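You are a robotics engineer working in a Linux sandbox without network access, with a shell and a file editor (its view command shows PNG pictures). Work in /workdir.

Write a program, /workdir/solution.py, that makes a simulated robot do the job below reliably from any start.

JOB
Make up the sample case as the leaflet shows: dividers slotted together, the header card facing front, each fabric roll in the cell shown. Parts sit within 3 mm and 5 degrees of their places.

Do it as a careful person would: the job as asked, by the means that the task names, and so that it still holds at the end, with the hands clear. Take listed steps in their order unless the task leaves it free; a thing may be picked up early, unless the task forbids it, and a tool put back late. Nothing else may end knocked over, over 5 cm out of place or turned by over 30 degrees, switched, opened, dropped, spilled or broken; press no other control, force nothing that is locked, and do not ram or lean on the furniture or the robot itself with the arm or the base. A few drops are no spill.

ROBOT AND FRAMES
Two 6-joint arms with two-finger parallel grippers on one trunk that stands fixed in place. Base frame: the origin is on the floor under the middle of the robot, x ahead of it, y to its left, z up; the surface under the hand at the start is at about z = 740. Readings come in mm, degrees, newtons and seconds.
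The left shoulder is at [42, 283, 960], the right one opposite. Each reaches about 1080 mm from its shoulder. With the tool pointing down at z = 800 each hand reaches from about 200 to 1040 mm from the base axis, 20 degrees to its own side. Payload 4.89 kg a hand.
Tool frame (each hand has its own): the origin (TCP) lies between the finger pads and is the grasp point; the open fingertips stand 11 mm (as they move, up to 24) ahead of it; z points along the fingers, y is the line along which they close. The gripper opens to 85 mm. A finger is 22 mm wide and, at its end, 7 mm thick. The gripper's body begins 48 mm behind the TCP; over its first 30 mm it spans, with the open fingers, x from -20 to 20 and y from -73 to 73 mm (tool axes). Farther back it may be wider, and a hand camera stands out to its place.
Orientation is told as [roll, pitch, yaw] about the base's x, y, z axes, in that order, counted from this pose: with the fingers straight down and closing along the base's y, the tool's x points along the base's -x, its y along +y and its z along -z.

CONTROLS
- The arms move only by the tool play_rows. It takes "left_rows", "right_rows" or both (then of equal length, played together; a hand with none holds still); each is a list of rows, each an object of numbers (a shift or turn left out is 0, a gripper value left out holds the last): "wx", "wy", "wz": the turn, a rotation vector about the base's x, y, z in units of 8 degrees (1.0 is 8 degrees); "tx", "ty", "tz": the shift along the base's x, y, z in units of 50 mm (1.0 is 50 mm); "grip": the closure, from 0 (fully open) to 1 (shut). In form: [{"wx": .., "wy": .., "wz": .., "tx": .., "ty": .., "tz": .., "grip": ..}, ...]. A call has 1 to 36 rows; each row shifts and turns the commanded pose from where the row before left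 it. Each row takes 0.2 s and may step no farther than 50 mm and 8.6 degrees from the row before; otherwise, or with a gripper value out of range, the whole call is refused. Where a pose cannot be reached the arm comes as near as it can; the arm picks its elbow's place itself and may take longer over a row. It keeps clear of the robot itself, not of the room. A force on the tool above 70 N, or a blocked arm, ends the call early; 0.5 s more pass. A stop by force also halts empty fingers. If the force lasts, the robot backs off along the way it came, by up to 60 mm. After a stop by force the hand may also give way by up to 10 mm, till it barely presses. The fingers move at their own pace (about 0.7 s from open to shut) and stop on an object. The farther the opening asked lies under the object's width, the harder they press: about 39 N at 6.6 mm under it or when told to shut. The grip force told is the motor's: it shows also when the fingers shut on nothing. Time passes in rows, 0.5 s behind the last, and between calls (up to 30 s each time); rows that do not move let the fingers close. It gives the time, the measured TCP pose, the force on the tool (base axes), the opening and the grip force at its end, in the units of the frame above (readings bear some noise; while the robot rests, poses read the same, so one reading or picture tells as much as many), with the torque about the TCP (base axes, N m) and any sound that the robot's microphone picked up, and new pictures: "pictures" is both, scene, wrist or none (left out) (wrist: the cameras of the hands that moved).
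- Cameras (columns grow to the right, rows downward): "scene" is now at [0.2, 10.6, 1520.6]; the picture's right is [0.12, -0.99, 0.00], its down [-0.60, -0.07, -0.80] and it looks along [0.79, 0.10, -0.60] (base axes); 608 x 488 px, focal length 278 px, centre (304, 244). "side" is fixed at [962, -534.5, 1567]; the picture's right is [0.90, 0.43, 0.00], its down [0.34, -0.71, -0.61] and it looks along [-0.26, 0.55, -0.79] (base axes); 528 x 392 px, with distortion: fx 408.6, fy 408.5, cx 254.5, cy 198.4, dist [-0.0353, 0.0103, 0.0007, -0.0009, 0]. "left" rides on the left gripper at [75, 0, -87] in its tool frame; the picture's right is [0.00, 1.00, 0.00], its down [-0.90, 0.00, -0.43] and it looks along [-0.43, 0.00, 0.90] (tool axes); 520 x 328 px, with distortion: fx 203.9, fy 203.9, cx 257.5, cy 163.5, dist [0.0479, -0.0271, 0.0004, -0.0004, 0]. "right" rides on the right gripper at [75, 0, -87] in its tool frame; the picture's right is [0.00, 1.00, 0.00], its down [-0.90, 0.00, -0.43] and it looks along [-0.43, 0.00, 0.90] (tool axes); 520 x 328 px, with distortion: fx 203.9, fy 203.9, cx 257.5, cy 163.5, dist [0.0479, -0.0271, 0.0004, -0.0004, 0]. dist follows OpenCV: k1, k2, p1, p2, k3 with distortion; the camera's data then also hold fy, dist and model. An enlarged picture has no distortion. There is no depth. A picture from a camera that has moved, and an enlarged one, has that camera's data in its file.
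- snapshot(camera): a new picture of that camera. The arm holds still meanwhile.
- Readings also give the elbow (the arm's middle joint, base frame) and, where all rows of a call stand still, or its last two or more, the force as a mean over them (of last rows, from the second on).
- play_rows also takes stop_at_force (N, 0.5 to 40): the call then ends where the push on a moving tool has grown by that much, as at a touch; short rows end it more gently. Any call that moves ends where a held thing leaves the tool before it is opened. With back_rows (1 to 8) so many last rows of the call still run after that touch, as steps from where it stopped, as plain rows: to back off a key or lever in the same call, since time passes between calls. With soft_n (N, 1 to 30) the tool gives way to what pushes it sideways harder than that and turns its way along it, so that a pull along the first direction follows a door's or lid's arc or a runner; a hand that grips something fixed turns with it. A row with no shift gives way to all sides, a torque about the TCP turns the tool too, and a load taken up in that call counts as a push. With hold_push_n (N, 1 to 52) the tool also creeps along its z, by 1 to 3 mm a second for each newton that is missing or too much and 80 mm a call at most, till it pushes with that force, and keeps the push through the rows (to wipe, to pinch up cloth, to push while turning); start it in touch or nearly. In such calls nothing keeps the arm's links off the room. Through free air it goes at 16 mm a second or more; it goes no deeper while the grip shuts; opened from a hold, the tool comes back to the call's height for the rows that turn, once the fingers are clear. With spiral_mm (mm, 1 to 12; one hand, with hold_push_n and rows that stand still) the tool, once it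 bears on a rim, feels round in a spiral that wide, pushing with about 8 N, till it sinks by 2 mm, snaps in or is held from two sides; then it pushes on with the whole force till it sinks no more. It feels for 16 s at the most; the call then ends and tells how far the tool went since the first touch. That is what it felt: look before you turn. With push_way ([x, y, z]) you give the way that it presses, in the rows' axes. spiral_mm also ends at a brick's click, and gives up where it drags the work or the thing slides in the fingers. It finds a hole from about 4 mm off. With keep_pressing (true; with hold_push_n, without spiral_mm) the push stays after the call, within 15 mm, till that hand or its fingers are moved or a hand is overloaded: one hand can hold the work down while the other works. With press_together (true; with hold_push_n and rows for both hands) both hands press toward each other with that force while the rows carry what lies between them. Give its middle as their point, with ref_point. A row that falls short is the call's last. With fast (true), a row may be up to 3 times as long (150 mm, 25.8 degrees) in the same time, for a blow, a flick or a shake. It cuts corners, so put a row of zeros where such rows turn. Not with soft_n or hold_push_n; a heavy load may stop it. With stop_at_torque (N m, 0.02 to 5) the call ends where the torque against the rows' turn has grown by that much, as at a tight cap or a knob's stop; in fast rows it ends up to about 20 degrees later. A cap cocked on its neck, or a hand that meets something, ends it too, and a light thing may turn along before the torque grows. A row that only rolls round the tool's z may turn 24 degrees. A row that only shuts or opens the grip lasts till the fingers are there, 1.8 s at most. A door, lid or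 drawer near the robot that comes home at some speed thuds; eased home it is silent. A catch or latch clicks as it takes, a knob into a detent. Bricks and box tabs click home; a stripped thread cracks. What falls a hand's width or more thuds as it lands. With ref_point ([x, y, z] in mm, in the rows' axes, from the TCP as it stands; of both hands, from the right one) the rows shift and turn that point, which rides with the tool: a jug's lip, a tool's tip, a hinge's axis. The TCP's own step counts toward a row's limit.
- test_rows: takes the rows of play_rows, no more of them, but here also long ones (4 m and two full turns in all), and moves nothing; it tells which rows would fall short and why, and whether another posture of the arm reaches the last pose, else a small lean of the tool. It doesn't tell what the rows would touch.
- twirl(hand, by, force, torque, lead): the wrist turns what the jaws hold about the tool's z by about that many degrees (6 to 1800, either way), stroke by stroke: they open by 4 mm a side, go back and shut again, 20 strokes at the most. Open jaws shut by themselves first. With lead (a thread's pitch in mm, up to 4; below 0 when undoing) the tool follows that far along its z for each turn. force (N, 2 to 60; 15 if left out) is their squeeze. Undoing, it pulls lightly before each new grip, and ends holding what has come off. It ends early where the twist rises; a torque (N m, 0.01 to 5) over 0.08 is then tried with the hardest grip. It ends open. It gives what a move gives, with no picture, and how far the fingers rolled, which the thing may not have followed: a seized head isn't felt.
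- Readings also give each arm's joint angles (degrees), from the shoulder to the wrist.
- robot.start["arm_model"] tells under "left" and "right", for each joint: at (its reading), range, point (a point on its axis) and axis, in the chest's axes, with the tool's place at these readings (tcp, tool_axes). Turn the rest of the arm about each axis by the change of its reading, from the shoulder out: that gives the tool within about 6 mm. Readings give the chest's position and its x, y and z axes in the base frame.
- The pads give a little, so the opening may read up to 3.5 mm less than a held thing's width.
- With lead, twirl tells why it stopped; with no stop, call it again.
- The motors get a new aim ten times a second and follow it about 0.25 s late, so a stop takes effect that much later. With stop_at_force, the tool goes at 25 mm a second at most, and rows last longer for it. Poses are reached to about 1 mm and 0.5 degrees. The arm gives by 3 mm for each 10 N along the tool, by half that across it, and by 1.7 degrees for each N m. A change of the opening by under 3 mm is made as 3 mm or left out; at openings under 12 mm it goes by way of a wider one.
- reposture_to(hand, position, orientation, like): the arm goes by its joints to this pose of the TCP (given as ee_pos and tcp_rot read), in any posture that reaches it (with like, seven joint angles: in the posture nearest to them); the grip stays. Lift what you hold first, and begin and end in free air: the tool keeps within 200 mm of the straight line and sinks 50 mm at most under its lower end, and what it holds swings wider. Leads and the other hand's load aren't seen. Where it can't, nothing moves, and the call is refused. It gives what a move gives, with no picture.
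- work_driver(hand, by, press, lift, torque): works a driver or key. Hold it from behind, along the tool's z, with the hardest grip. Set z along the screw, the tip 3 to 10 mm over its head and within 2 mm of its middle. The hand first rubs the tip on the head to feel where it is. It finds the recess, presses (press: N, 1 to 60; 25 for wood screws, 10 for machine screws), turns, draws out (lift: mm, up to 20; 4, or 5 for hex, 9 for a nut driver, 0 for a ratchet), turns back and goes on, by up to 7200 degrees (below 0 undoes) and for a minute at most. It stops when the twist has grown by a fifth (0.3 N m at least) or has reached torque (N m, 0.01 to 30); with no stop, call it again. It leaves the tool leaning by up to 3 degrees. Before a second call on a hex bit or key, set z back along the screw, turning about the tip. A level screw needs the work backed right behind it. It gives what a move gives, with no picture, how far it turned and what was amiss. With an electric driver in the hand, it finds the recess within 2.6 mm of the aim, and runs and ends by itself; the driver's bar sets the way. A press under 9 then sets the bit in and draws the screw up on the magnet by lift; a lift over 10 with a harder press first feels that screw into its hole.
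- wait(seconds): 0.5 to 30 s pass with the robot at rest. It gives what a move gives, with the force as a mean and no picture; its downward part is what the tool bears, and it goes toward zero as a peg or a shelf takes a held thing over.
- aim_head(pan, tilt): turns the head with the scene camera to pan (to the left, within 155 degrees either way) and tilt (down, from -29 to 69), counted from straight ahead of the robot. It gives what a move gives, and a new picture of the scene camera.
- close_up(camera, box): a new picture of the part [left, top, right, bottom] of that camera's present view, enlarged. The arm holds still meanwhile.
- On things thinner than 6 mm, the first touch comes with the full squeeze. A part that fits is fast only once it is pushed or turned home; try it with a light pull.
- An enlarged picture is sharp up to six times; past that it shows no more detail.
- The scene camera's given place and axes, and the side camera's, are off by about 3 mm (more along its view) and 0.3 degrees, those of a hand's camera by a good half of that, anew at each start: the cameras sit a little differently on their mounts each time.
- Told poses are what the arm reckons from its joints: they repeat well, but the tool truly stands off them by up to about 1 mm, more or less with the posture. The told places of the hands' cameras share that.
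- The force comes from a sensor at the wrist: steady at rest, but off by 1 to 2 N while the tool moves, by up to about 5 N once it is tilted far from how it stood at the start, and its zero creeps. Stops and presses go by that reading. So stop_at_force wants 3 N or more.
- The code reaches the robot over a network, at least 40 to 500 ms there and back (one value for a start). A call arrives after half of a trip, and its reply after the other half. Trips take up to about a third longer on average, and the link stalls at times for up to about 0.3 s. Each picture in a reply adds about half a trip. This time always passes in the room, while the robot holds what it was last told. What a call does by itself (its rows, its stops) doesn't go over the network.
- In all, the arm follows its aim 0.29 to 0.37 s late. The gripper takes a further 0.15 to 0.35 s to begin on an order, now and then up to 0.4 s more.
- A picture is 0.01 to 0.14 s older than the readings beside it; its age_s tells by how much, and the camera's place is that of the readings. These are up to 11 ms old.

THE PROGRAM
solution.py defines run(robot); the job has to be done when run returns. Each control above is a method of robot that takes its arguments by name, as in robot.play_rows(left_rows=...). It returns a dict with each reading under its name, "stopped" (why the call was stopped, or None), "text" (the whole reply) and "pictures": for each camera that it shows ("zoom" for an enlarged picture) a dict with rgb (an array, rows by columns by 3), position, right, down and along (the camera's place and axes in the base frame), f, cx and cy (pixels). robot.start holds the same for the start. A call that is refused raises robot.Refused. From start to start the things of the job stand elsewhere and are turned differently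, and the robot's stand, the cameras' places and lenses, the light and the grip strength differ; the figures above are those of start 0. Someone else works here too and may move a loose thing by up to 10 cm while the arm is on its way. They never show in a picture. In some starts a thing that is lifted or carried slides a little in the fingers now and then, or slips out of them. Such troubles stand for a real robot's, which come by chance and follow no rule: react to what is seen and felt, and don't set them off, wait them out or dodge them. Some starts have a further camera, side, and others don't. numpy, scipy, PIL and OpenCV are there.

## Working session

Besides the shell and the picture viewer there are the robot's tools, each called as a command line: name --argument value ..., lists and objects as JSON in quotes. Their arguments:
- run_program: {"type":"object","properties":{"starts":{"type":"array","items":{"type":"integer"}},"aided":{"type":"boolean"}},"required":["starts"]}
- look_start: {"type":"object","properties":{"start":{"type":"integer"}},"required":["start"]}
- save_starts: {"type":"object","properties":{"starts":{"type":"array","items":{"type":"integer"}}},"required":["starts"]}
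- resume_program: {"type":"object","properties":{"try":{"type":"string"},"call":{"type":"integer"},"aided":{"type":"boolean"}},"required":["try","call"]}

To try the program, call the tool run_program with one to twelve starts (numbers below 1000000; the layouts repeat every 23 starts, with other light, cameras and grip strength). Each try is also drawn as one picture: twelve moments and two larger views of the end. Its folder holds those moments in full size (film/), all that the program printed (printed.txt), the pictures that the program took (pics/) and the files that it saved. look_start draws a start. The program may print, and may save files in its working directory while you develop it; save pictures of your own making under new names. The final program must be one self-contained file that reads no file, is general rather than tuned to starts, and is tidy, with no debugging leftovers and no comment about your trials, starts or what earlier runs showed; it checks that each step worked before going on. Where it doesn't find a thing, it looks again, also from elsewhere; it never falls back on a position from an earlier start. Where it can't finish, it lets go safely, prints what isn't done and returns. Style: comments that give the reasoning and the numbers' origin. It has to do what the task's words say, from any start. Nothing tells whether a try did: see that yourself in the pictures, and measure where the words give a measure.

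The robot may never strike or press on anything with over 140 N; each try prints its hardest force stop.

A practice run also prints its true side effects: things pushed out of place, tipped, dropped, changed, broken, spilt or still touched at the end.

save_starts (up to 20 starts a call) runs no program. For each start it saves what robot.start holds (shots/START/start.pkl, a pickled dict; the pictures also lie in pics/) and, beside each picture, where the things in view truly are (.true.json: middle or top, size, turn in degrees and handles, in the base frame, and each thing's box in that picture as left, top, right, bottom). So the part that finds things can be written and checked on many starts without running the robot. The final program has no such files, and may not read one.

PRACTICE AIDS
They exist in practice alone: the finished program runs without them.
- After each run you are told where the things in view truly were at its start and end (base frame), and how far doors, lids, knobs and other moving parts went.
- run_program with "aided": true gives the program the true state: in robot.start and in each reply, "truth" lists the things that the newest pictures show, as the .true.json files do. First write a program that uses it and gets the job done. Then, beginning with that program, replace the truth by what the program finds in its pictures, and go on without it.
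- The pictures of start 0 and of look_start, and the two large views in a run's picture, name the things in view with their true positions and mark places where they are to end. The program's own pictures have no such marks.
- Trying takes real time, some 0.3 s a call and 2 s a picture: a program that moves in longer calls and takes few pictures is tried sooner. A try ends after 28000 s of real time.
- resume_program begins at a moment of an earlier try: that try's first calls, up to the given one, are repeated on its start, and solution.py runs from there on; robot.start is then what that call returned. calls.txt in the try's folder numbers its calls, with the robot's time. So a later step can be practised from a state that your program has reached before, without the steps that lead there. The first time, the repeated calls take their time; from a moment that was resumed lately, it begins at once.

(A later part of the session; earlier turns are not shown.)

```bash
cd /workdir; sed -n 1,380p src/70_job.py
```

```text
# ---------------------------------------------------------------- the job

LOW = TABLE + ROLL_H + 15                          # what is carried stays above the rolls
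HIGH = SLOT_FLOOR + SIZE['card'][1] + 18           # and an empty hand above the card
ROLLS_AREA = np.array([820.0, -100.0, TABLE + ROLL_H])     # the middle of the mat's right half
# Of the 3 mm that a part may be off, a third is left for the error of measuring.
TOLERANCE = 2.1


def calibrate(views, fits):
    """A hand camera's mount, and the case's pose, from fits of the case in pictures
    that were taken with the wrist turned different ways.  The priors are the errors
    that the task gives for the mount and for each pose of the arm."""
    def misses(x):
        found = [x[3:9] / (2, 2, 2, 0.2, 0.2, 0.2), x[9:] / 0.4]
        for view, fit, shift in zip(views, fits, x[9:].reshape(-1, 3)):
            view.remount(x[3:9])
            points = CASE_EDGES.at(x[:3]).points + shift
            off = ((view.project(points) - fit.pixels) * fit.normals).sum(1) * view.mm_per_pixel(points)
            found.append(off[fit.good])
        return np.concatenate(found)

    x = least_squares(misses, np.append(fits[0].value[:3], np.zeros(6 + 3 * len(views)))).x
    say('shifts', x[9:])
    if min(fit.support for fit in fits) < 0.6 or np.abs(x[9:]).max() > 1.5:
        raise Trouble('the case moved while it was looked at')
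    return x[3:9], np.append(x[:3], 0.0)


class Job:
    def __init__(self, robot):
        self.robot = robot
        self.left, self.right = Arm(robot, 'left'), Arm(robot, 'right')
        self.head = View(robot.aim_head(pan=0, tilt=42)['pictures']['scene'])
        self.scene_shift = None                    # the head camera's error, once a hand has looked too
        self.edge = self.case = self.block = self.leaflet = None
        self.colours = None                        # of the roll that belongs in each cell
        self.racked = []                           # the block's slots that still hold a part
        self.fitted = []                           # the seats that are done
        self.rolls = {}                            # cell: where its roll is, while it isn't done
        self.filled = []                           # the cells that are done
        self.pulled = 0.0                          # how far the block has been drawn in

    # ------------------------------------------------------------ moving about

    def things(self, without=None):
        """All that a hand could hit or that could hide something."""
        found = case_boxes(self.case) + block_boxes(self.block, self.racked) + [leaflet_box(self.leaflet)]
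        return found + self.contents(without) + [roll for cell, roll in self.rolls.items() if cell != without]

    def contents(self, without=None):
        return ([seat_box(self.case, seat) for seat in self.fitted if seat != without]
                + [self.home(cell) for cell in self.filled if cell != without])

    def tall_things(self):
        """All but the case and its dividers, on which a roll may have fallen."""
        cards = [seat_box(self.case, seat) for seat in self.fitted if seat[0] == 'card']
        return cards + [self.home(cell) for cell in self.filled] + list(self.rolls.values()) + [leaflet_box(self.leaflet)]

    def home(self, cell):
        return Roll.standing(placed(self.case, CELLS[cell]), FLOOR)

    def travel(self, arm, goal, gap=None):
        """Up, across and down, with the other arm out of the way.  A load goes no
        higher than it must, so that little happens if it slips."""
        if np.linalg.norm((goal - arm.aim)[:2]) < 12 and np.abs(goal - arm.aim)[3:].max() < 8:
            return arm.move(goal, gap=gap)
        if goal[0] != PARKED[arm.side][0]:
            self.park(self.right if arm is self.left else self.left)
        points = np.vstack([hand_skin(PICK_GAP, 12.0)] + ([arm.load] if arm.held else []))
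        for level in np.linspace(LOW, HIGH, 5) if arm.held else [HIGH]:
            ends = [shifted(pose, max(level - pose[2] - (points @ tool_axes(pose)[2]).min(), 0.0) * UP)
                    for pose in (arm.aim, goal)]
            if level == HIGH or all(clearance(drawn_in(arm.side, pose), points, self.things()) > 9
                                    for pose in between(*ends, 12.0)):
                return arm.move(*ends, goal, gap=gap)

    def park(self, arm):
        self.travel(arm, tool_pose(PARKED[arm.side], 0.0)) if np.linalg.norm(arm.pose[:3] - PARKED[arm.side]) > 10 else None

    # ------------------------------------------------------------ looking

    def vantages(self, point, radius):
        """Pictures of a part of the table: the head's, then each hand's from high up."""
        point = np.array(point, float)
        for arm in (self.left, self.right):
            self.park(arm)
        view = View(zoom(self.robot, 'scene', self.head, point, radius))
        if self.scene_shift is not None:
            view.remount(np.append(view.told_axes @ self.scene_shift, np.zeros(3)))
        yield view
        for arm in sorted((self.left, self.right), key=lambda arm: np.linalg.norm(point - SHOULDER[arm.side])):
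            yield self.look_down(arm, point, radius, 1080.0)

    def look_down(self, arm, point, radius, height, blockers=()):
        # The camera stands 75 mm behind the fingers and looks 25 degrees forward.
        outward = heading(point - SHOULDER[arm.side])
        above = tool_pose((*(point - (0.75 * height - 680) * way(outward))[:2], height), outward)
        self.travel(arm, drawn_in(arm.side, above, 20.0), gap=85.0)
        return arm.look(point, radius, blockers)

    def survey(self):
        """Finds everything on the table afresh."""
        self.racked = [slot for seat, slot in zip(SEATS, TAKEN_FROM) if seat not in self.fitted]
        for view in self.vantages((800, 20, RIM), 440):
            self.edge = find_table_edge(view) if self.edge is None else self.edge
            leaflet, clearness = find_leaflet(view, np.array([1080.0, -50.0]), 300)
            if clearness > 0.65:
                self.leaflet = leaflet
            # The card hides the lip, so the case's way round is then known only from before.
            fit = find_case(view, np.array([800.0, 30.0]), 260,
                            self.case[2] + np.arange(-42.0, 43.0, 3.0) if self.fitted else ALL_ROUND)
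            say('leaflet', self.leaflet, clearness, 'edge', self.edge, 'case', fit.value, fit.support, fit.wood)
            if self.leaflet is not None and fit.support > (0.5 if self.filled else 0.7):
                self.case = fit.value
                break
        else:
            raise Trouble('the case or the leaflet is not to be seen')
        for view in self.vantages((800, 270, RIM), 260) if self.racked else ():
            fit = find_block(view, self.racked, np.array([800.0, 270.0]), 230, np.arange(-70.0, 71.0, 2.0))
            say('block', fit.value, fit.support, fit.agree)
            if fit.support > 0.55:
                self.block = fit.value
                break
        else:
            if self.racked:
                raise Trouble('the block is not to be seen')
        if self.colours is None:
            self.read_leaflet()
        else:
            self.find_rolls()

    def standing_rolls(self, view):
        """The rolls that stand on the table in this picture, and their colours."""
        spots = spot_rolls(view, ROLLS_AREA, 380)
        say('spots', [round(s, 2) for _, s in spots[:12]])
        rolls = [roll for roll, score in spots
                 if score > 0.7 and drag_room(self.case[:2], self.case[2], roll.middle[None, :2])[0] > 10]
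        return rolls, np.array([top_colour(view, roll) for roll in rolls])

    def read_leaflet(self):
        """Gives each cell the roll whose colour is most like that of its disc."""
        for view in self.vantages(ROLLS_AREA, 320):
            rolls, colours = self.standing_rolls(view)
            if len(rolls) >= len(CELLS):
                break
        else:
            raise Trouble('a roll is not to be seen')
        for view in self.vantages(placed(self.leaflet, on_sheet(*DISCS[4])), 220):
            leaflet = find_leaflet(view, placed(self.leaflet, on_sheet(*DISCS[4])), 40)[0]
            view.blockers += case_boxes(self.case) + block_boxes(self.block, self.racked) + rolls
            discs = disc_colours(view, leaflet)
            # One hidden disc gets the roll that is left over.
            cost = np.array([np.zeros(len(rolls)) if d is None else tint_distance(colours, d) for d in discs])
            cells, chosen = linear_sum_assignment(cost)
            say('discs', cost[cells, chosen], np.sort(cost, 1)[:, 1])
            if sum(d is None for d in discs) <= 1 and cost[cells, chosen].max() < 0.45:
                self.colours, self.rolls = colours[chosen], {cell: rolls[k] for cell, k in enumerate(chosen)}
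                return
        raise Trouble("the leaflet's plan can't be read")

    def cell_for(self, colour):
        """The cell that a roll of this colour belongs in.  The colours lie 0.25 apart at least."""
        misfit = tint_distance(self.colours, colour)
        return int(misfit.argmin()) if misfit.min() < 0.17 else None

    def find_rolls(self):
        """Finds the rolls that aren't done, by their colours.  One that does not
        stand where it stood before is then looked at from near by."""
        before, self.rolls = self.rolls, {}
        for view in self.vantages(ROLLS_AREA, 380):
            missing = [cell for cell in FILL_ORDER if cell not in self.filled and cell not in self.rolls]
            seen = {self.cell_for(colour): roll for roll, colour in reversed(list(zip(*self.standing_rolls(view))))}
            for cell in set(missing) & set(seen) & set(before):
                if np.linalg.norm(seen[cell].middle - before[cell].middle) < 12:
                    self.rolls[cell] = seen[cell]
            hand = view.blockers
            for cell in (cell for cell in missing if cell not in self.rolls):
                view.blockers = hand + self.tall_things()
                roll, support = ((seen[cell], 1.0) if cell in seen else
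                                 find_fallen_roll(view, self.colours[cell], ROLLS_AREA, 380, self.case))
                say('rough', cell, roll.middle, roll.tilt, support)
                keep('lost', view, self.left, colour=self.colours[cell], case=self.case)
                if support > 0.5:
                    self.inspect_roll(cell, roll.middle)
            if len(self.rolls) + len(self.filled) == len(CELLS):
                return
        raise Trouble('a roll is not to be seen')

    def inspect_roll(self, cell, near):
        """Measures from above how a roll has come to rest."""
        arm = self.right if near[1] < 200 else self.left
        view = self.look_down(arm, near, 100, 960.0, self.tall_things())
        keep('inspect', view, arm, colour=self.colours[cell], case=self.case, near=near)
        roll, support = find_fallen_roll(view, self.colours[cell], near, 80, self.case)
        say('INSPECT', cell, roll.middle, roll.tilt, support)
        if support < 0.6:
            return
        roll = Roll(roll.middle, UP if roll.tilt < 8 else roll.axis * np.sign(roll.axis[2]))
        inside = drag_room(self.case[:2], self.case[2], roll.middle[None, :2])[0] < 0
        if not roll.tilt and roll.top[2] < FLOOR + ROLL_H + 6:
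            roll = Roll.standing(roll.middle, FLOOR if inside else TABLE)
        if np.linalg.norm(roll.middle - self.home(cell).middle) < 6:
            self.filled.append(cell)
        else:
            self.rolls[cell] = roll

    def over_case(self, arm, turned=0.0):
        """Takes a hand to where its camera sees all of the case."""
        yaw = heading(origin_of(self.case) - SHOULDER[arm.side]) + turned
        pose = tool_pose(placed(self.case, (0, 0, 940.0)) - 15 * way(yaw), yaw)
        self.travel(arm, drawn_in(arm.side, pose, 8.0), gap=85.0)

    def see_case(self, arm, blockers=()):
        """Measures the case from where the hand is, and gives the picture."""
        tall = [thing for thing in self.contents() if isinstance(thing, Roll) or thing.half[2] > 30]
        view = arm.look(placed(self.case, (0, 0, RIM)), 130, tall + list(blockers))
        dividers = sum((seat_edges(seat) for seat in self.fitted if seat[0] != 'card'), Edges())

        def refined(guess):
            return fit_case(view, guess, more=dividers, height=0.1 if arm.calibrated else 2.0)

        fit = refined(self.case)
        if fit.support < 0.8:
            near = find_case(view, self.case, 20, self.case[2] + np.arange(-6.0, 7.0, 2.0))
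            fit = max(fit, refined(near.value), key=lambda fit: fit.support)
        say('see_case', fit.value, fit.value[:3] - self.case[:3], 'support', fit.support, fit.good.sum())
        if fit.support < 0.65 or fit.error[:2].max() > 0.3:
            keep('moved', view, arm, case=self.case)
            fit = find_case(arm.look(blockers=blockers), self.case, 130, self.case[2] + np.arange(-45.0, 46.0, 3.0))
            self.case = fit.value if fit.support > 0.5 else self.case
            raise Trouble('the case is not where it was')
        self.case = fit.value
        return view

    def first_look(self):
        """Sets the head's camera right by the left hand's view of the case."""
        seen = self.case
        self.over_case(self.left)
        fit = find_case(self.left.look(placed(seen, (0, 0, RIM)), 150), seen, 24)
        say('first', fit.value, fit.value - seen, fit.support)
        if fit.support < 0.7:
            raise Trouble('the case is not where it was seen')
        self.case = fit.value
        self.scene_shift = shift = (placed(self.case, (CELL_X[1], 0, 0)) - placed(seen, (CELL_X[1], 0, 0))) * (1, 1, 0)
        self.edge, self.block, self.leaflet = self.edge + shift[0], self.block + shift, self.leaflet + shift
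        self.rolls = {cell: Roll(roll.middle + shift, roll.axis) for cell, roll in self.rolls.items()}

    def calibrate(self, arm):
        views, fits = [], []
        for turned in np.array([135.0, 45.0, -45.0, -135.0]) * (-1 if arm is self.left else 1):
            self.over_case(arm, turned)
            views.append(arm.look(placed(self.case, (0, 0, RIM)), 125, self.contents()))
            near = find_case(views[-1], self.case, 12, self.case[2] + np.arange(-2.0, 3.0, 2.0))
            fits.append(fit_case(views[-1], near.value))
        arm.mount, self.case = calibrate(views, fits)
        arm.mat, arm.calibrated = views[1].mat_colour(), True
        say('mount', arm.side, arm.mount, self.case, [round(fit.support, 2) for fit in fits])

    # ------------------------------------------------------------ the case

    def block_room(self):
        """The outline of the room that the block needs, with its way in and back."""
        pull = block_pull(self.block, self.racked)
        return outline(self.block, (-BLOCK_X - pull, -80), (BLOCK_X + self.pulled, 80)), pull

    def case_is_workable(self):
        marks, pull = self.block_room()
        return (abs(wrap(self.case[2])) < 35 and case_slack(self.case[:2], self.case[2]) >= 3
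                and (not pull or drag_room(self.case[:2], self.case[2], marks).min() > 3))

    def plan_drag(self):
        """The arm, the wall, the case's poses and the hand's for a drag.  The
        hand leans only where it needs the reach."""
        fixed = np.vstack([self.block_room()[0], outline(self.leaflet, (0, -SHEET[0] / 2), (10, SHEET[0] / 2))])
        rolls = np.array([roll.middle[:2] for roll in self.rolls.values()]).reshape(-1, 2)
        tall = block_boxes(self.block, self.racked) + [leaflet_box(self.leaflet)]
        points = hand_skin(WALL_GAP, 8.0)
        for lean, arm in itertools.product((0.0, -25.0, 25.0), (self.left, self.right)):
            for wall, route in case_routes(self.case, fixed, rolls, self.edge, arm.side, lean):
                for turned in (0.0, 180.0, -180.0, 360.0, -360.0):
                    poses = [wall_grip(pose, (*wall[:2], wall[2] + turned), -lean if turned % 360 else lean)
                             for pose in route]
                    if (all(reaches(arm.side, pose, 2.0) and clearance(pose, points, tall) > 5 for pose in poses)
                            and clearance(poses[0], points, self.contents()) > 2):
                        return arm, wall, route, poses
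        raise Trouble('there is no room to bring the case within reach')

    def drag_case(self):
        """Draws the case, by a wall, to where it faces the robot within reach."""
        arm, wall, route, poses = self.plan_drag()
        say('route', arm.side, wall, route[0], route[-1], len(route), poses[0])

        def room(marks):
            return np.min([drag_room(pose[:2], pose[2], marks, wall) for pose in route], 0) - ROLL_R

        for cell, roll in list(self.rolls.items()):
            if room(roll.middle[None, :2])[0] < 4 or clearance(poses[0], hand_skin(WALL_GAP, 8.0), [roll]) < 3:
                say('ASIDE', cell)
                if not self.set_aside(cell, room):
                    raise Trouble("a roll stands in the case's way")
                return
        self.travel(arm, drawn_in(arm.side, shifted(poses[0], 70 * UP)), gap=WALL_GAP)
        self.see_case(arm)
        if np.linalg.norm(self.case[:2] - route[0][:2]) > 6:
            raise Trouble('the case has been moved')
        arm.move(shifted(poses[0], 25 * UP))
        if arm.feel(-25 * UP, 8.0) > 3:
            raise Trouble('the fingers met the rim')
        arm.close(case_boxes(self.case)[0], CASE_Y - INNER_Y, WALL_GAP)
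        try:
            # The lattice's corners are rounded off, and a row is half a step.
            smooth = ndimage.uniform_filter1d(np.array(poses[:1] + poses + poses[-1:]), 3, axis=0, mode='nearest')
            arm.play([pose for a, b in zip(smooth, smooth[1:]) for pose in between(a, b, 12.0, 7.0)])
        finally:
            arm.open(WALL_GAP)
        self.case = np.array([*route[-1][:2], wrap(route[-1][2]), 0.0])
        arm.move(shifted(arm.aim, 70 * UP))
        self.see_case(arm)

    # ------------------------------------------------------------ the flat parts

    def slot_grip(self, slot):
        kind, x = RACKED[slot]
        return part_grip(kind, placed(self.block, (x, 0.0, racked_top(slot)[2])), self.block[2] + 90)

    def see_block(self, slot):
        """Measures the block from above one of its slots, and gives the picture."""
        view = self.left.look(placed(self.block, racked_top(slot) + (0, -20, 0)), 110)
        fit = find_block(view, self.racked, self.block, 14, self.block[2] + np.arange(-4.0, 5.0, 2.0))
        say('block', fit.value, fit.value - self.block, fit.support, fit.agree)
        keep(f'rack{slot}', view, self.left, block=fit.value)
        if fit.support < 0.5:
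            raise Trouble('the block is not where it was')
        self.block = fit.value
        return view

    def take_part(self, slot):
        """Grips the part that stands in this slot of the block, and gives whether there is one."""
        arm, kind = self.left, RACKED[slot][0]
        # The card leans in its slot: the fingers open wider and set it upright.
        gap = 34.0 if kind == 'card' else 22.0
        self.travel(arm, drawn_in('left', shifted(self.slot_grip(slot), 45 * UP)), gap=gap)
        if not part_shows(self.see_block(slot), self.block, slot):
            return False
        arm.move(shifted(self.slot_grip(slot), 22 * UP))
        if arm.feel(-22 * UP) > 4:
            raise Trouble(f'the fingers met the top of the {kind} part')
        arm.close(racked_box(self.block, slot), THICK, gap)
        return True

    def slide_block(self, pull):
        """Moves the block toward the robot by the part that the hand holds."""
        self.left.move(shifted(self.left.aim, -pull * way(self.block[2])), step=12.0)
        self.pulled += pull
        self.block = self.block - pull * way(self.block[2])

    def lower_part(self, kind, home, depth, asides):
        """Feeds the held part into a slot `depth` deep, in which the hand's pose is
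        to be `home`.  `asides` are the offsets across the slot for each try."""
        arm, along, across = self.left, way(home[5]), way(home[5] + 90)
        arm.move(shifted(home, (depth + 20) * UP))
        # A part that has slid down in the fingers gets there that much sooner.
        ready = depth + 5 if arm.feel(-15 * UP) < 1.5 else arm.pose[2] - home[2] + 5
        nudge = step = 0.0
        for aside in asides:
            arm.move(np.array([*arm.aim[:2], home[2] + ready, *arm.aim[3:]]), step=12.0)
            arm.settle(shifted(home, nudge * along + aside * across + ready * UP))
            nudge, force, torque = (arm.pose - home)[:3] @ along, arm.force, arm.torque
            say('low hover', (arm.pose - home)[:3] @ turn('z', home[5]), (arm.pose - home)[3:])
            # A groove's flare takes a firm push; the card would only turn in the fingers.
            if arm.feel(-14 * UP, 6.0 if kind == 'card' else 12.0, 2.0) < 2:
                arm.feel((home[2] - 1 - arm.aim[2]) * UP, 14.0, 3.0)
                if arm.pose[2] - home[2] < min(depth - 6, PART_DEPTH - 2):
                    say(kind, 'inserted', (arm.pose - home)[:3] @ turn('z', home[5]), arm.force)
                    return
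            # The torque tells which end is caught.  The steps away from it are
            # smaller than the play in the slot, and are halved on turning back.
```

```bash
cd /workdir; sed -n 381,730p src/70_job.py
```

```text
            if arm.force[2] - force[2] < 4:
                arm.play([shifted(arm.aim, -1.8 * UP)])
            force, torque = arm.force - force, arm.torque - torque
            caught = 1000 * torque @ np.cross(along, UP) - (SIZE[kind][1] + 8) * force @ along
            say(kind, 'BLOCKED', (arm.pose - home)[:3] @ turn('z', home[5]), force @ turn('z', home[5]), torque @ turn('z', home[5]), caught / max(force[2], 0.1))
            step = -np.sign(caught) * (1.2 if step * caught <= 0 else max(abs(step) / 2, 0.5))
            nudge += step
        arm.move(shifted(arm.aim, (home[2] + depth + 20 - arm.aim[2]) * UP), step=12.0)
        raise Trouble(f'the {kind} part does not go in')

    def lower_card(self, home):
        """The card's slot has no flare and only 1 mm of play at each end, so the
        card goes in by its left corner first.  The lip behind the slot leads that
        corner in, and the slot's end then leads the other."""
        arm, corner = self.left, placed(self.case, (CARD_X, SIZE['card'][0] / 2, FLOOR))

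        def pose(back, left, height, tilt):
            """The hand's, with the corner so far from its place at the slot's mouth."""
            return shifted(pitched(home, corner, tilt), turn('z', self.case[2]) @ (back, left, RIM - FLOOR + height))

        arm.move(pose(-3.0, -3.5, 20.0, 6.0))
        # A card that has slid down in the fingers gets there that much sooner.
        left = arm.feel(-15 * UP)
        slid = 0.0 if left < 1.5 else left + 5
        for margin in (3.5, 5.5, 7.5):
            arm.move(pose(-3.0, -margin, slid + 5, 6.0), step=12.0)
            arm.settle(arm.aim)
            arm.move(pose(2.5, -margin, slid + 5, 6.0), step=2.0)
            rest = [arm.feel(-9 * UP, 4.0, 2.0)]
            if rest[-1] < 2:
                arm.move(pose(1.0, margin - 1.5, slid - 4, 6.0), step=2.0)
                say('card at end', (arm.pose - arm.aim), arm.force, arm.torque)
                rest.append(arm.feel_to(pose(0.0, margin - 1.5, slid - 9, 0.0), 5.0, 2.0))
            if rest[-1] < 2:
                say('card upright', (arm.pose - arm.aim), arm.force, arm.torque)
                arm.feel_to(shifted(home, turn('z', self.case[2]) @ (0.0, margin - 3.0, -1.0)), 14.0, 3.0)
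                if arm.pose[2] - home[2] < PART_DEPTH - 2:
                    say('card inserted', (arm.pose - home)[:3] @ turn('z', home[5]), (arm.pose - home)[3:], arm.force, rest)
                    return
            say('card BLOCKED', rest, (arm.pose - home)[:3] @ turn('z', home[5]), arm.force, arm.torque)
            arm.move(np.array([*arm.aim[:2], pose(0.0, 0.0, slid + 5, 6.0)[2], *arm.aim[3:]]), step=12.0)
        arm.move(shifted(arm.aim, 25 * UP), step=12.0)
        raise Trouble('the card does not go in')

    def seat_part(self, seat):
        """Carries the held part to the case, sees how it hangs, and slots it in."""
        arm, (kind, x, y, turned) = self.left, seat
        length, height = SIZE[kind]
        # Held a little to one side, the part's end shows against the mat.
        shown = placed(self.case, (x, y, RIM + 26 + height)) - 15 * way(self.case[2] + turned)
        hover = part_grip(kind, shown, self.case[2] + turned)
        self.travel(arm, hover)
        self.see_case(arm)
        shown, yaw = shown + (arm.pose - hover)[:3], arm.pose[5]
        view = arm.look(shown - (length / 2 - 20) * way(yaw), 42)
        view.blockers = []
        keep(f'held{len(self.fitted)}', view, arm, top=shown)
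        real, real_yaw = held_part(view, kind, shown, yaw)
        say('held', kind, (real - shown) @ turn('z', yaw), real_yaw - yaw)
        home = part_grip(kind, placed(self.case, (x, y, FLOOR + height)), self.case[2] + turned + yaw - real_yaw)
        if kind == 'card':
            return self.lower_card(shifted(home, shown - real))
        self.lower_part(kind, shifted(home, shown - real), RIM - FLOOR, [0.0] * 6 + [0.8, -0.8])

    def rack_part(self, slot):
        """Puts the held part back into the block."""
        self.travel(self.left, shifted(self.slot_grip(slot), 45 * UP))
        self.see_block(slot)
        self.lower_part(RACKED[slot][0], self.slot_grip(slot), BLOCK_TOP - SLOT_FLOOR,
                        (0.0, 0.8, -0.8, 1.6, -1.6, 2.4, -2.4))
        self.left.open(22.0)

    def fit_part(self, seat, slot):
        arm = self.left
        # The block is drawn in by its nearest part, and pushed back by its last.
        pull, nearest = block_pull(self.block, self.racked), min(self.racked)
        if not self.take_part(nearest if pull else slot):
            # It has slipped from the fingers before, perhaps into its place.
            self.racked.remove(slot)
            return self.press_home(seat)
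        if pull:
            self.slide_block(pull + 5)
            if nearest != slot:
                return arm.open(22.0)
        elif len(self.racked) == 1 and self.pulled > 10:
            self.slide_block(-self.pulled)
        self.racked.remove(slot)
        try:
            arm.move(shifted(arm.aim, 25 * UP), step=12.0)
            self.seat_part(seat)
        except Trouble:
            if arm.held:
                self.rack_part(slot)
            raise
        arm.open(22.0)
        self.press_home(seat)

    def part_heights(self, seat):
        """How far each end of a part in the case stands too high.  That shows from aside."""
        arm, (kind, x, y, turned) = self.left, seat
        aside = (0, -80 * np.sign(y), 0) if y else (-80, 0, 0)
        top = placed(self.case, np.add((x, y, FLOOR + SIZE[kind][1] + 55), aside))
        self.travel(arm, part_grip(kind, top, self.case[2] + turned))
        view = self.see_case(arm)
        view.blockers = arm.outline() + [seat_box(self.case, s) for s in self.fitted if s[0] == 'card' != kind]
        edges = seat_edges(seat)
        share = (edges.points - (x, y, 0)) @ way(turned) / SIZE[kind][0] + 0.5

        def model(heights):
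            raised = edges.points + np.outer(heights[0] + share * (heights[1] - heights[0]), UP)
            return Edges(raised, edges.along, edges.inward).at(self.case)

        fit = max((Fit(view, model, (h, h), (6.0, 6.0), (3.0, 1.5, 1.0)) for h in (0.0, 7.0, 14.0)),
                  key=lambda fit: fit.support - 0.005 * np.abs(fit.value).max())
        say('seated', kind, fit.value, fit.support, fit.seen.sum(), fit.error)
        keep(f'seated{len(self.fitted)}', view, arm, case=self.case)
        return fit.value if fit.support > 0.4 else None

    def press_home(self, seat):
        """Sees that a part sits on the case's floor, and presses it down if not."""
        arm, (kind, x, y, turned) = self.left, seat
        self.fitted.append(seat)
        for attempt in range(4):
            heights = self.part_heights(seat)
            if heights is not None and heights.max() < TOLERANCE:
                return
            if heights is None or attempt == 3:
                break
            along = 0.3 * SIZE[kind][0] * np.clip((heights[1] - heights[0]) / 2, -1, 1) * way(turned)
            top = placed(self.case, along + (x, y, FLOOR + SIZE[kind][1]))
            grip = part_grip(kind, top + PART_DEPTH * UP, self.case[2] + turned)
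            self.travel(arm, shifted(grip, (heights.max() + 12) * UP), gap=0.0)
            arm.feel(-(heights.max() + 16) * UP, 12.0 + 4 * attempt, 3.0)
            say('PRESSED', kind, heights, arm.pose[2] - grip[2], arm.force)
            # The touch measures the height too, and is not misled by a part's lean.
            if abs(heights[1] - heights[0]) < 2 and arm.pose[2] + 0.3 * arm.force[2] - grip[2] < 1.5:
                return arm.move(shifted(arm.aim, 40 * UP))
        self.fitted.remove(seat)
        raise Trouble(f'the {kind} part is not in its place')

    # ------------------------------------------------------------ the rolls

    def plan_roll(self, cell):
        """The room that the hand has, the arm, its grip on the roll, and its yaw
        against the case's in the cell.  The lean must be the same in both places."""
        things, home, best = self.things(cell), self.home(cell), (-99.0,)
        if any(roll.distance(home.skin(8.0)).min() < -4 for other, roll in self.rolls.items() if other != cell):
            return best
        for arm, lean in itertools.product((self.right, self.left), LEANS):
            ends = [roll_grip(home.top, self.case[2] + yaw, lean) for yaw in CELL_YAWS]
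            ends = [pose for pose in ends if reaches(arm.side, shifted(pose, (ROLL_H + 8) * UP), 0.0)]
            there, end = roomiest(arm.side, ends, RELEASE_GAP, things, 4.0)
            if there > best[0]:
                here, grip = roomiest(arm.side, free_grips(arm.side, self.rolls[cell], lean), PICK_GAP, things)
                if min(here, there) > best[0] + 0.5:
                    best = (min(here, there), arm, grip, end[5] - self.case[2])
            if best[0] >= 4:
                break
        return best

    def take_roll(self, cell, arm, grip):
        expected = self.rolls[cell]
        self.travel(arm, drawn_in(arm.side, shifted(grip, 45 * UP)), gap=PICK_GAP)
        view = arm.look(expected.middle + 10 * UP, 60, self.things(cell))
        keep(f'pick{cell}', view, arm, top=expected.top, axis=expected.axis)
        if expected.tilt or expected.top[2] > FLOOR + ROLL_H:
            roll, support = fit_roll(view, expected, 4.0, 5.0, (6.0, 4.0, 2.5, 1.5, 1.0))
        else:
            roll, support = fit_roll(view, spot_rolls(view, expected.top, 20, expected.top[2] - ROLL_H)[0][0])
        shift = roll.middle - expected.middle
        say('roll', cell, arm.side, grip[3:], 'fit', shift, support)
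        if (support < 0.55 or np.linalg.norm(shift) > 12
                or not expected.tilt and self.cell_for(top_colour(view, roll)) != cell):
            raise Trouble('a roll is not where it was')
        arm.move(shifted(grip, shift + 22 * UP))
        if arm.feel(-22 * UP) > 4:
            raise Trouble('the fingers met the top of a roll')
        arm.close(roll, 2 * ROLL_R, PICK_GAP)
        # The other rolls were seen in the same picture as this one, and share its error.
        self.rolls = {other: Roll(roll.middle + shift * (1, 1, 0), roll.axis)
                      for other, roll in self.rolls.items() if other != cell}
        arm.move(shifted(arm.aim, 20 * UP), step=12.0)

    def set_down(self, arm, cell, near, lean, room=None):
        """Puts the held roll on a free spot of the table, in reach of the right hand.
        `room` tells how far spots are from what has to stay free."""
        spots, things = Plan(near, 300.0, 16.0).at(TABLE + ROLL_R).reshape(-1, 3), self.things()
        free = np.min([thing.distance(spots) for thing in things], 0) - ROLL_R
        free = np.minimum(free, room(spots[:, :2]) if room else free)
        good = (free > 35) & (spots[:, 0] > self.edge + 60) & (np.abs(spots[:, 1]) < 380) & (slack('right', spots) > 0)
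        for spot in sorted(spots[good], key=lambda spot: np.linalg.norm(spot - near))[:200:2]:
            roll = Roll.standing(spot)
            if lean == CROSSWISE:                  # it must lie so that it can then be stood up
                roll = Roll(spot, way(heading(spot - SHOULDER['right']) + 35))
                if roomiest('right', free_grips('right', roll, 45.0), PICK_GAP, things)[0] < 7:
                    continue
            spare, grip = roomiest(arm.side, free_grips(arm.side, roll, lean), PICK_GAP + 8, things)
            if spare > 6:
                self.travel(arm, shifted(grip, 22 * UP))
                arm.feel(-30 * UP)
                arm.open(PICK_GAP + 8)
                self.rolls[cell] = roll
                return arm.move(shifted(arm.aim, 45 * UP), step=20.0)
        raise Trouble('there is no room to set a roll down')

    def set_aside(self, cell, room=None, least=1.5):
        """Puts a roll somewhere else, if the fingers have at `least` this room round it."""
        roll, things = self.rolls[cell], self.things(cell)
        for leans in (ALL_LEANS, (CROSSWISE,) if roll.tilt else ()):
            ways = [(*roomiest(arm.side, free_grips(arm.side, roll, lean), PICK_GAP, things), arm, lean)
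                    for arm, lean in itertools.product((self.right, self.left), leans)]
            spare, grip, arm, lean = max(ways, key=lambda way: min(way[0], 6.0), default=(-99.0,) * 4)
            if spare > least:
                say('ASIDE', cell, spare, arm.side, grip, lean)
                self.take_roll(cell, arm, grip)
                self.set_down(arm, cell, roll.middle, lean, room)
                return True
        return False

    def seat_roll(self, cell, arm, lean, turned):
        """Carries the held roll to its cell, sees how it hangs, and lowers it in."""
        for _ in range(3):
            shown = self.home(cell).top + (ROLL_H + 18) * UP
            hover = roll_grip(shown, self.case[2] + turned, lean)
            self.travel(arm, hover)
            shown = Roll(shown + (arm.pose - hover)[:3] - ROLL_H / 2 * UP)
            view = arm.look(shown.middle - 3 * UP, 52)
            keep(f'rheld{cell}', view, arm, top=shown.top)
            held, support = fit_roll(view, shown, 5.0, 5.0, (6.0, 4.0, 2.5, 1.5, 1.0))
            say('held', (held.middle - shown.middle) @ turn('z', hover[5]), held.tilt, support)
            if support < 0.55:
                raise Trouble('the held roll does not show')
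            self.see_case(arm, [held])
            # The roll can only have tilted about the line along which the fingers close.
            tilt = np.degrees(np.arcsin(held.axis @ way(hover[5])))
            lean = -arm.pose[4] + tilt if abs(tilt) > 1.5 else lean
            home = tool_pose(self.home(cell).middle, self.case[2] + turned, lean)
            home = shifted(home, -tool_axes(home) @ ((held.middle - arm.pose[:3]) @ tool_axes(arm.pose)))
            ready = shifted(home, (RIM + 4 - FLOOR) * UP)
            arm.move(shifted(home, (ROLL_H + 8) * UP), ready, step=15.0)
            arm.settle(ready)
            if arm.feel(-12 * UP, 5.0, 2.0) < 2:
                arm.feel((home[2] - 1 - arm.aim[2]) * UP, 5.0, 3.0)
            say('inserted', arm.pose - home, arm.force)
            if arm.pose[2] - home[2] < 10:
                return
        raise Trouble('a roll does not go into its cell')

    def check_roll(self, view, arm, cell):
        """Takes a cell off the list of those done unless its roll stands in its middle."""
        view.blockers = arm.outline() + self.things(cell)
        roll, support = fit_roll(view, self.home(cell))
        off = (roll.middle - self.home(cell).middle)[:2]
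        say('set', cell, off @ turn('z', self.case[2])[:2, :2], support, tint_distance(top_colour(view, roll), self.colours[cell]))
        if support < 0.55 or self.cell_for(top_colour(view, roll)) != cell:
            self.filled.remove(cell)
            raise Trouble('a roll is not in its cell')
        if np.linalg.norm(off) > TOLERANCE:
            say('OFF', cell)
            self.filled.remove(cell)
            self.rolls[cell] = Roll.standing(roll.middle, FLOOR)

    def fill_cell(self, cell, arm, grip, turned):
        origin = self.rolls[cell].middle
        self.take_roll(cell, arm, grip)
        try:
            self.seat_roll(cell, arm, -grip[4], turned)
        except Trouble:
            if arm.held:
                self.set_down(arm, cell, origin, -grip[4])
            raise
        arm.open(RELEASE_GAP)
        self.filled.append(cell)
        arm.move(shifted(arm.aim, 50 * UP), step=20.0)
        self.check_roll(self.see_case(arm), arm, cell)

    def next_roll(self):
        """Deals with the first roll round which the fingers have room; those that have
        fallen come first.  At a pinch the fingers may brush a neighbour."""
        order = sorted(self.rolls, key=lambda cell: (not self.rolls[cell].tilt and self.rolls[cell].top[2] < FLOOR + ROLL_H,
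                                                     FILL_ORDER.index(cell)))
        for least, cell in itertools.product((1.5, -2.5), order):
            if self.rolls[cell].tilt:
                if self.set_aside(cell, least=least):
                    return
                continue
            room, *plan = self.plan_roll(cell)
            say('plan', cell, room)
            if room > least:
                return self.fill_cell(cell, *plan)
        if self.case_is_workable():
            raise Trouble('there is no room for the fingers round a roll')
        self.drag_case()

    # ------------------------------------------------------------ the whole

    def step(self):
        """Does the next thing that is due.  Gives whether the job is done."""
        if self.scene_shift is None:
            self.first_look()
        elif not self.filled and not self.case_is_workable():
            self.drag_case()
        elif not self.left.calibrated:
            self.calibrate(self.left)
        elif len(self.fitted) < len(SEATS):
            self.fit_part(SEATS[len(self.fitted)], TAKEN_FROM[len(self.fitted)])
        elif not self.right.calibrated:
            self.calibrate(self.right)
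        elif self.rolls:
            self.next_roll()
        else:
            self.over_case(self.right)
            view = self.see_case(self.right)
            keep('final', view, self.right, case=self.case)
            for cell in list(self.filled):
                self.check_roll(view, self.right, cell)
            return not self.rolls
        return False

    def do(self):
        """Step by step; after a trouble everything is looked at again.  Without
        troubles the job takes 19 steps."""
        troubles, unsure = 0, True
        for _ in range(60):
            try:
                if unsure:
                    self.survey()
                if self.step():
                    return
                troubles, unsure = 0, False
            except (Trouble, self.robot.Refused) as trouble:
                say('TROUBLE', trouble)
                troubles, unsure = troubles + 1, True
                if troubles > 3 or self.left.held or self.right.held:
                    raise
        raise Trouble('it takes too many tries')


def run(robot):
    job = Job(robot)
    try:
        job.do()
        print('done')
    except (Trouble, robot.Refused) as trouble:
        print('not done:', trouble)
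    for arm in (job.left, job.right):
        if not arm.held:
            job.park(arm)
    summary(job)
```

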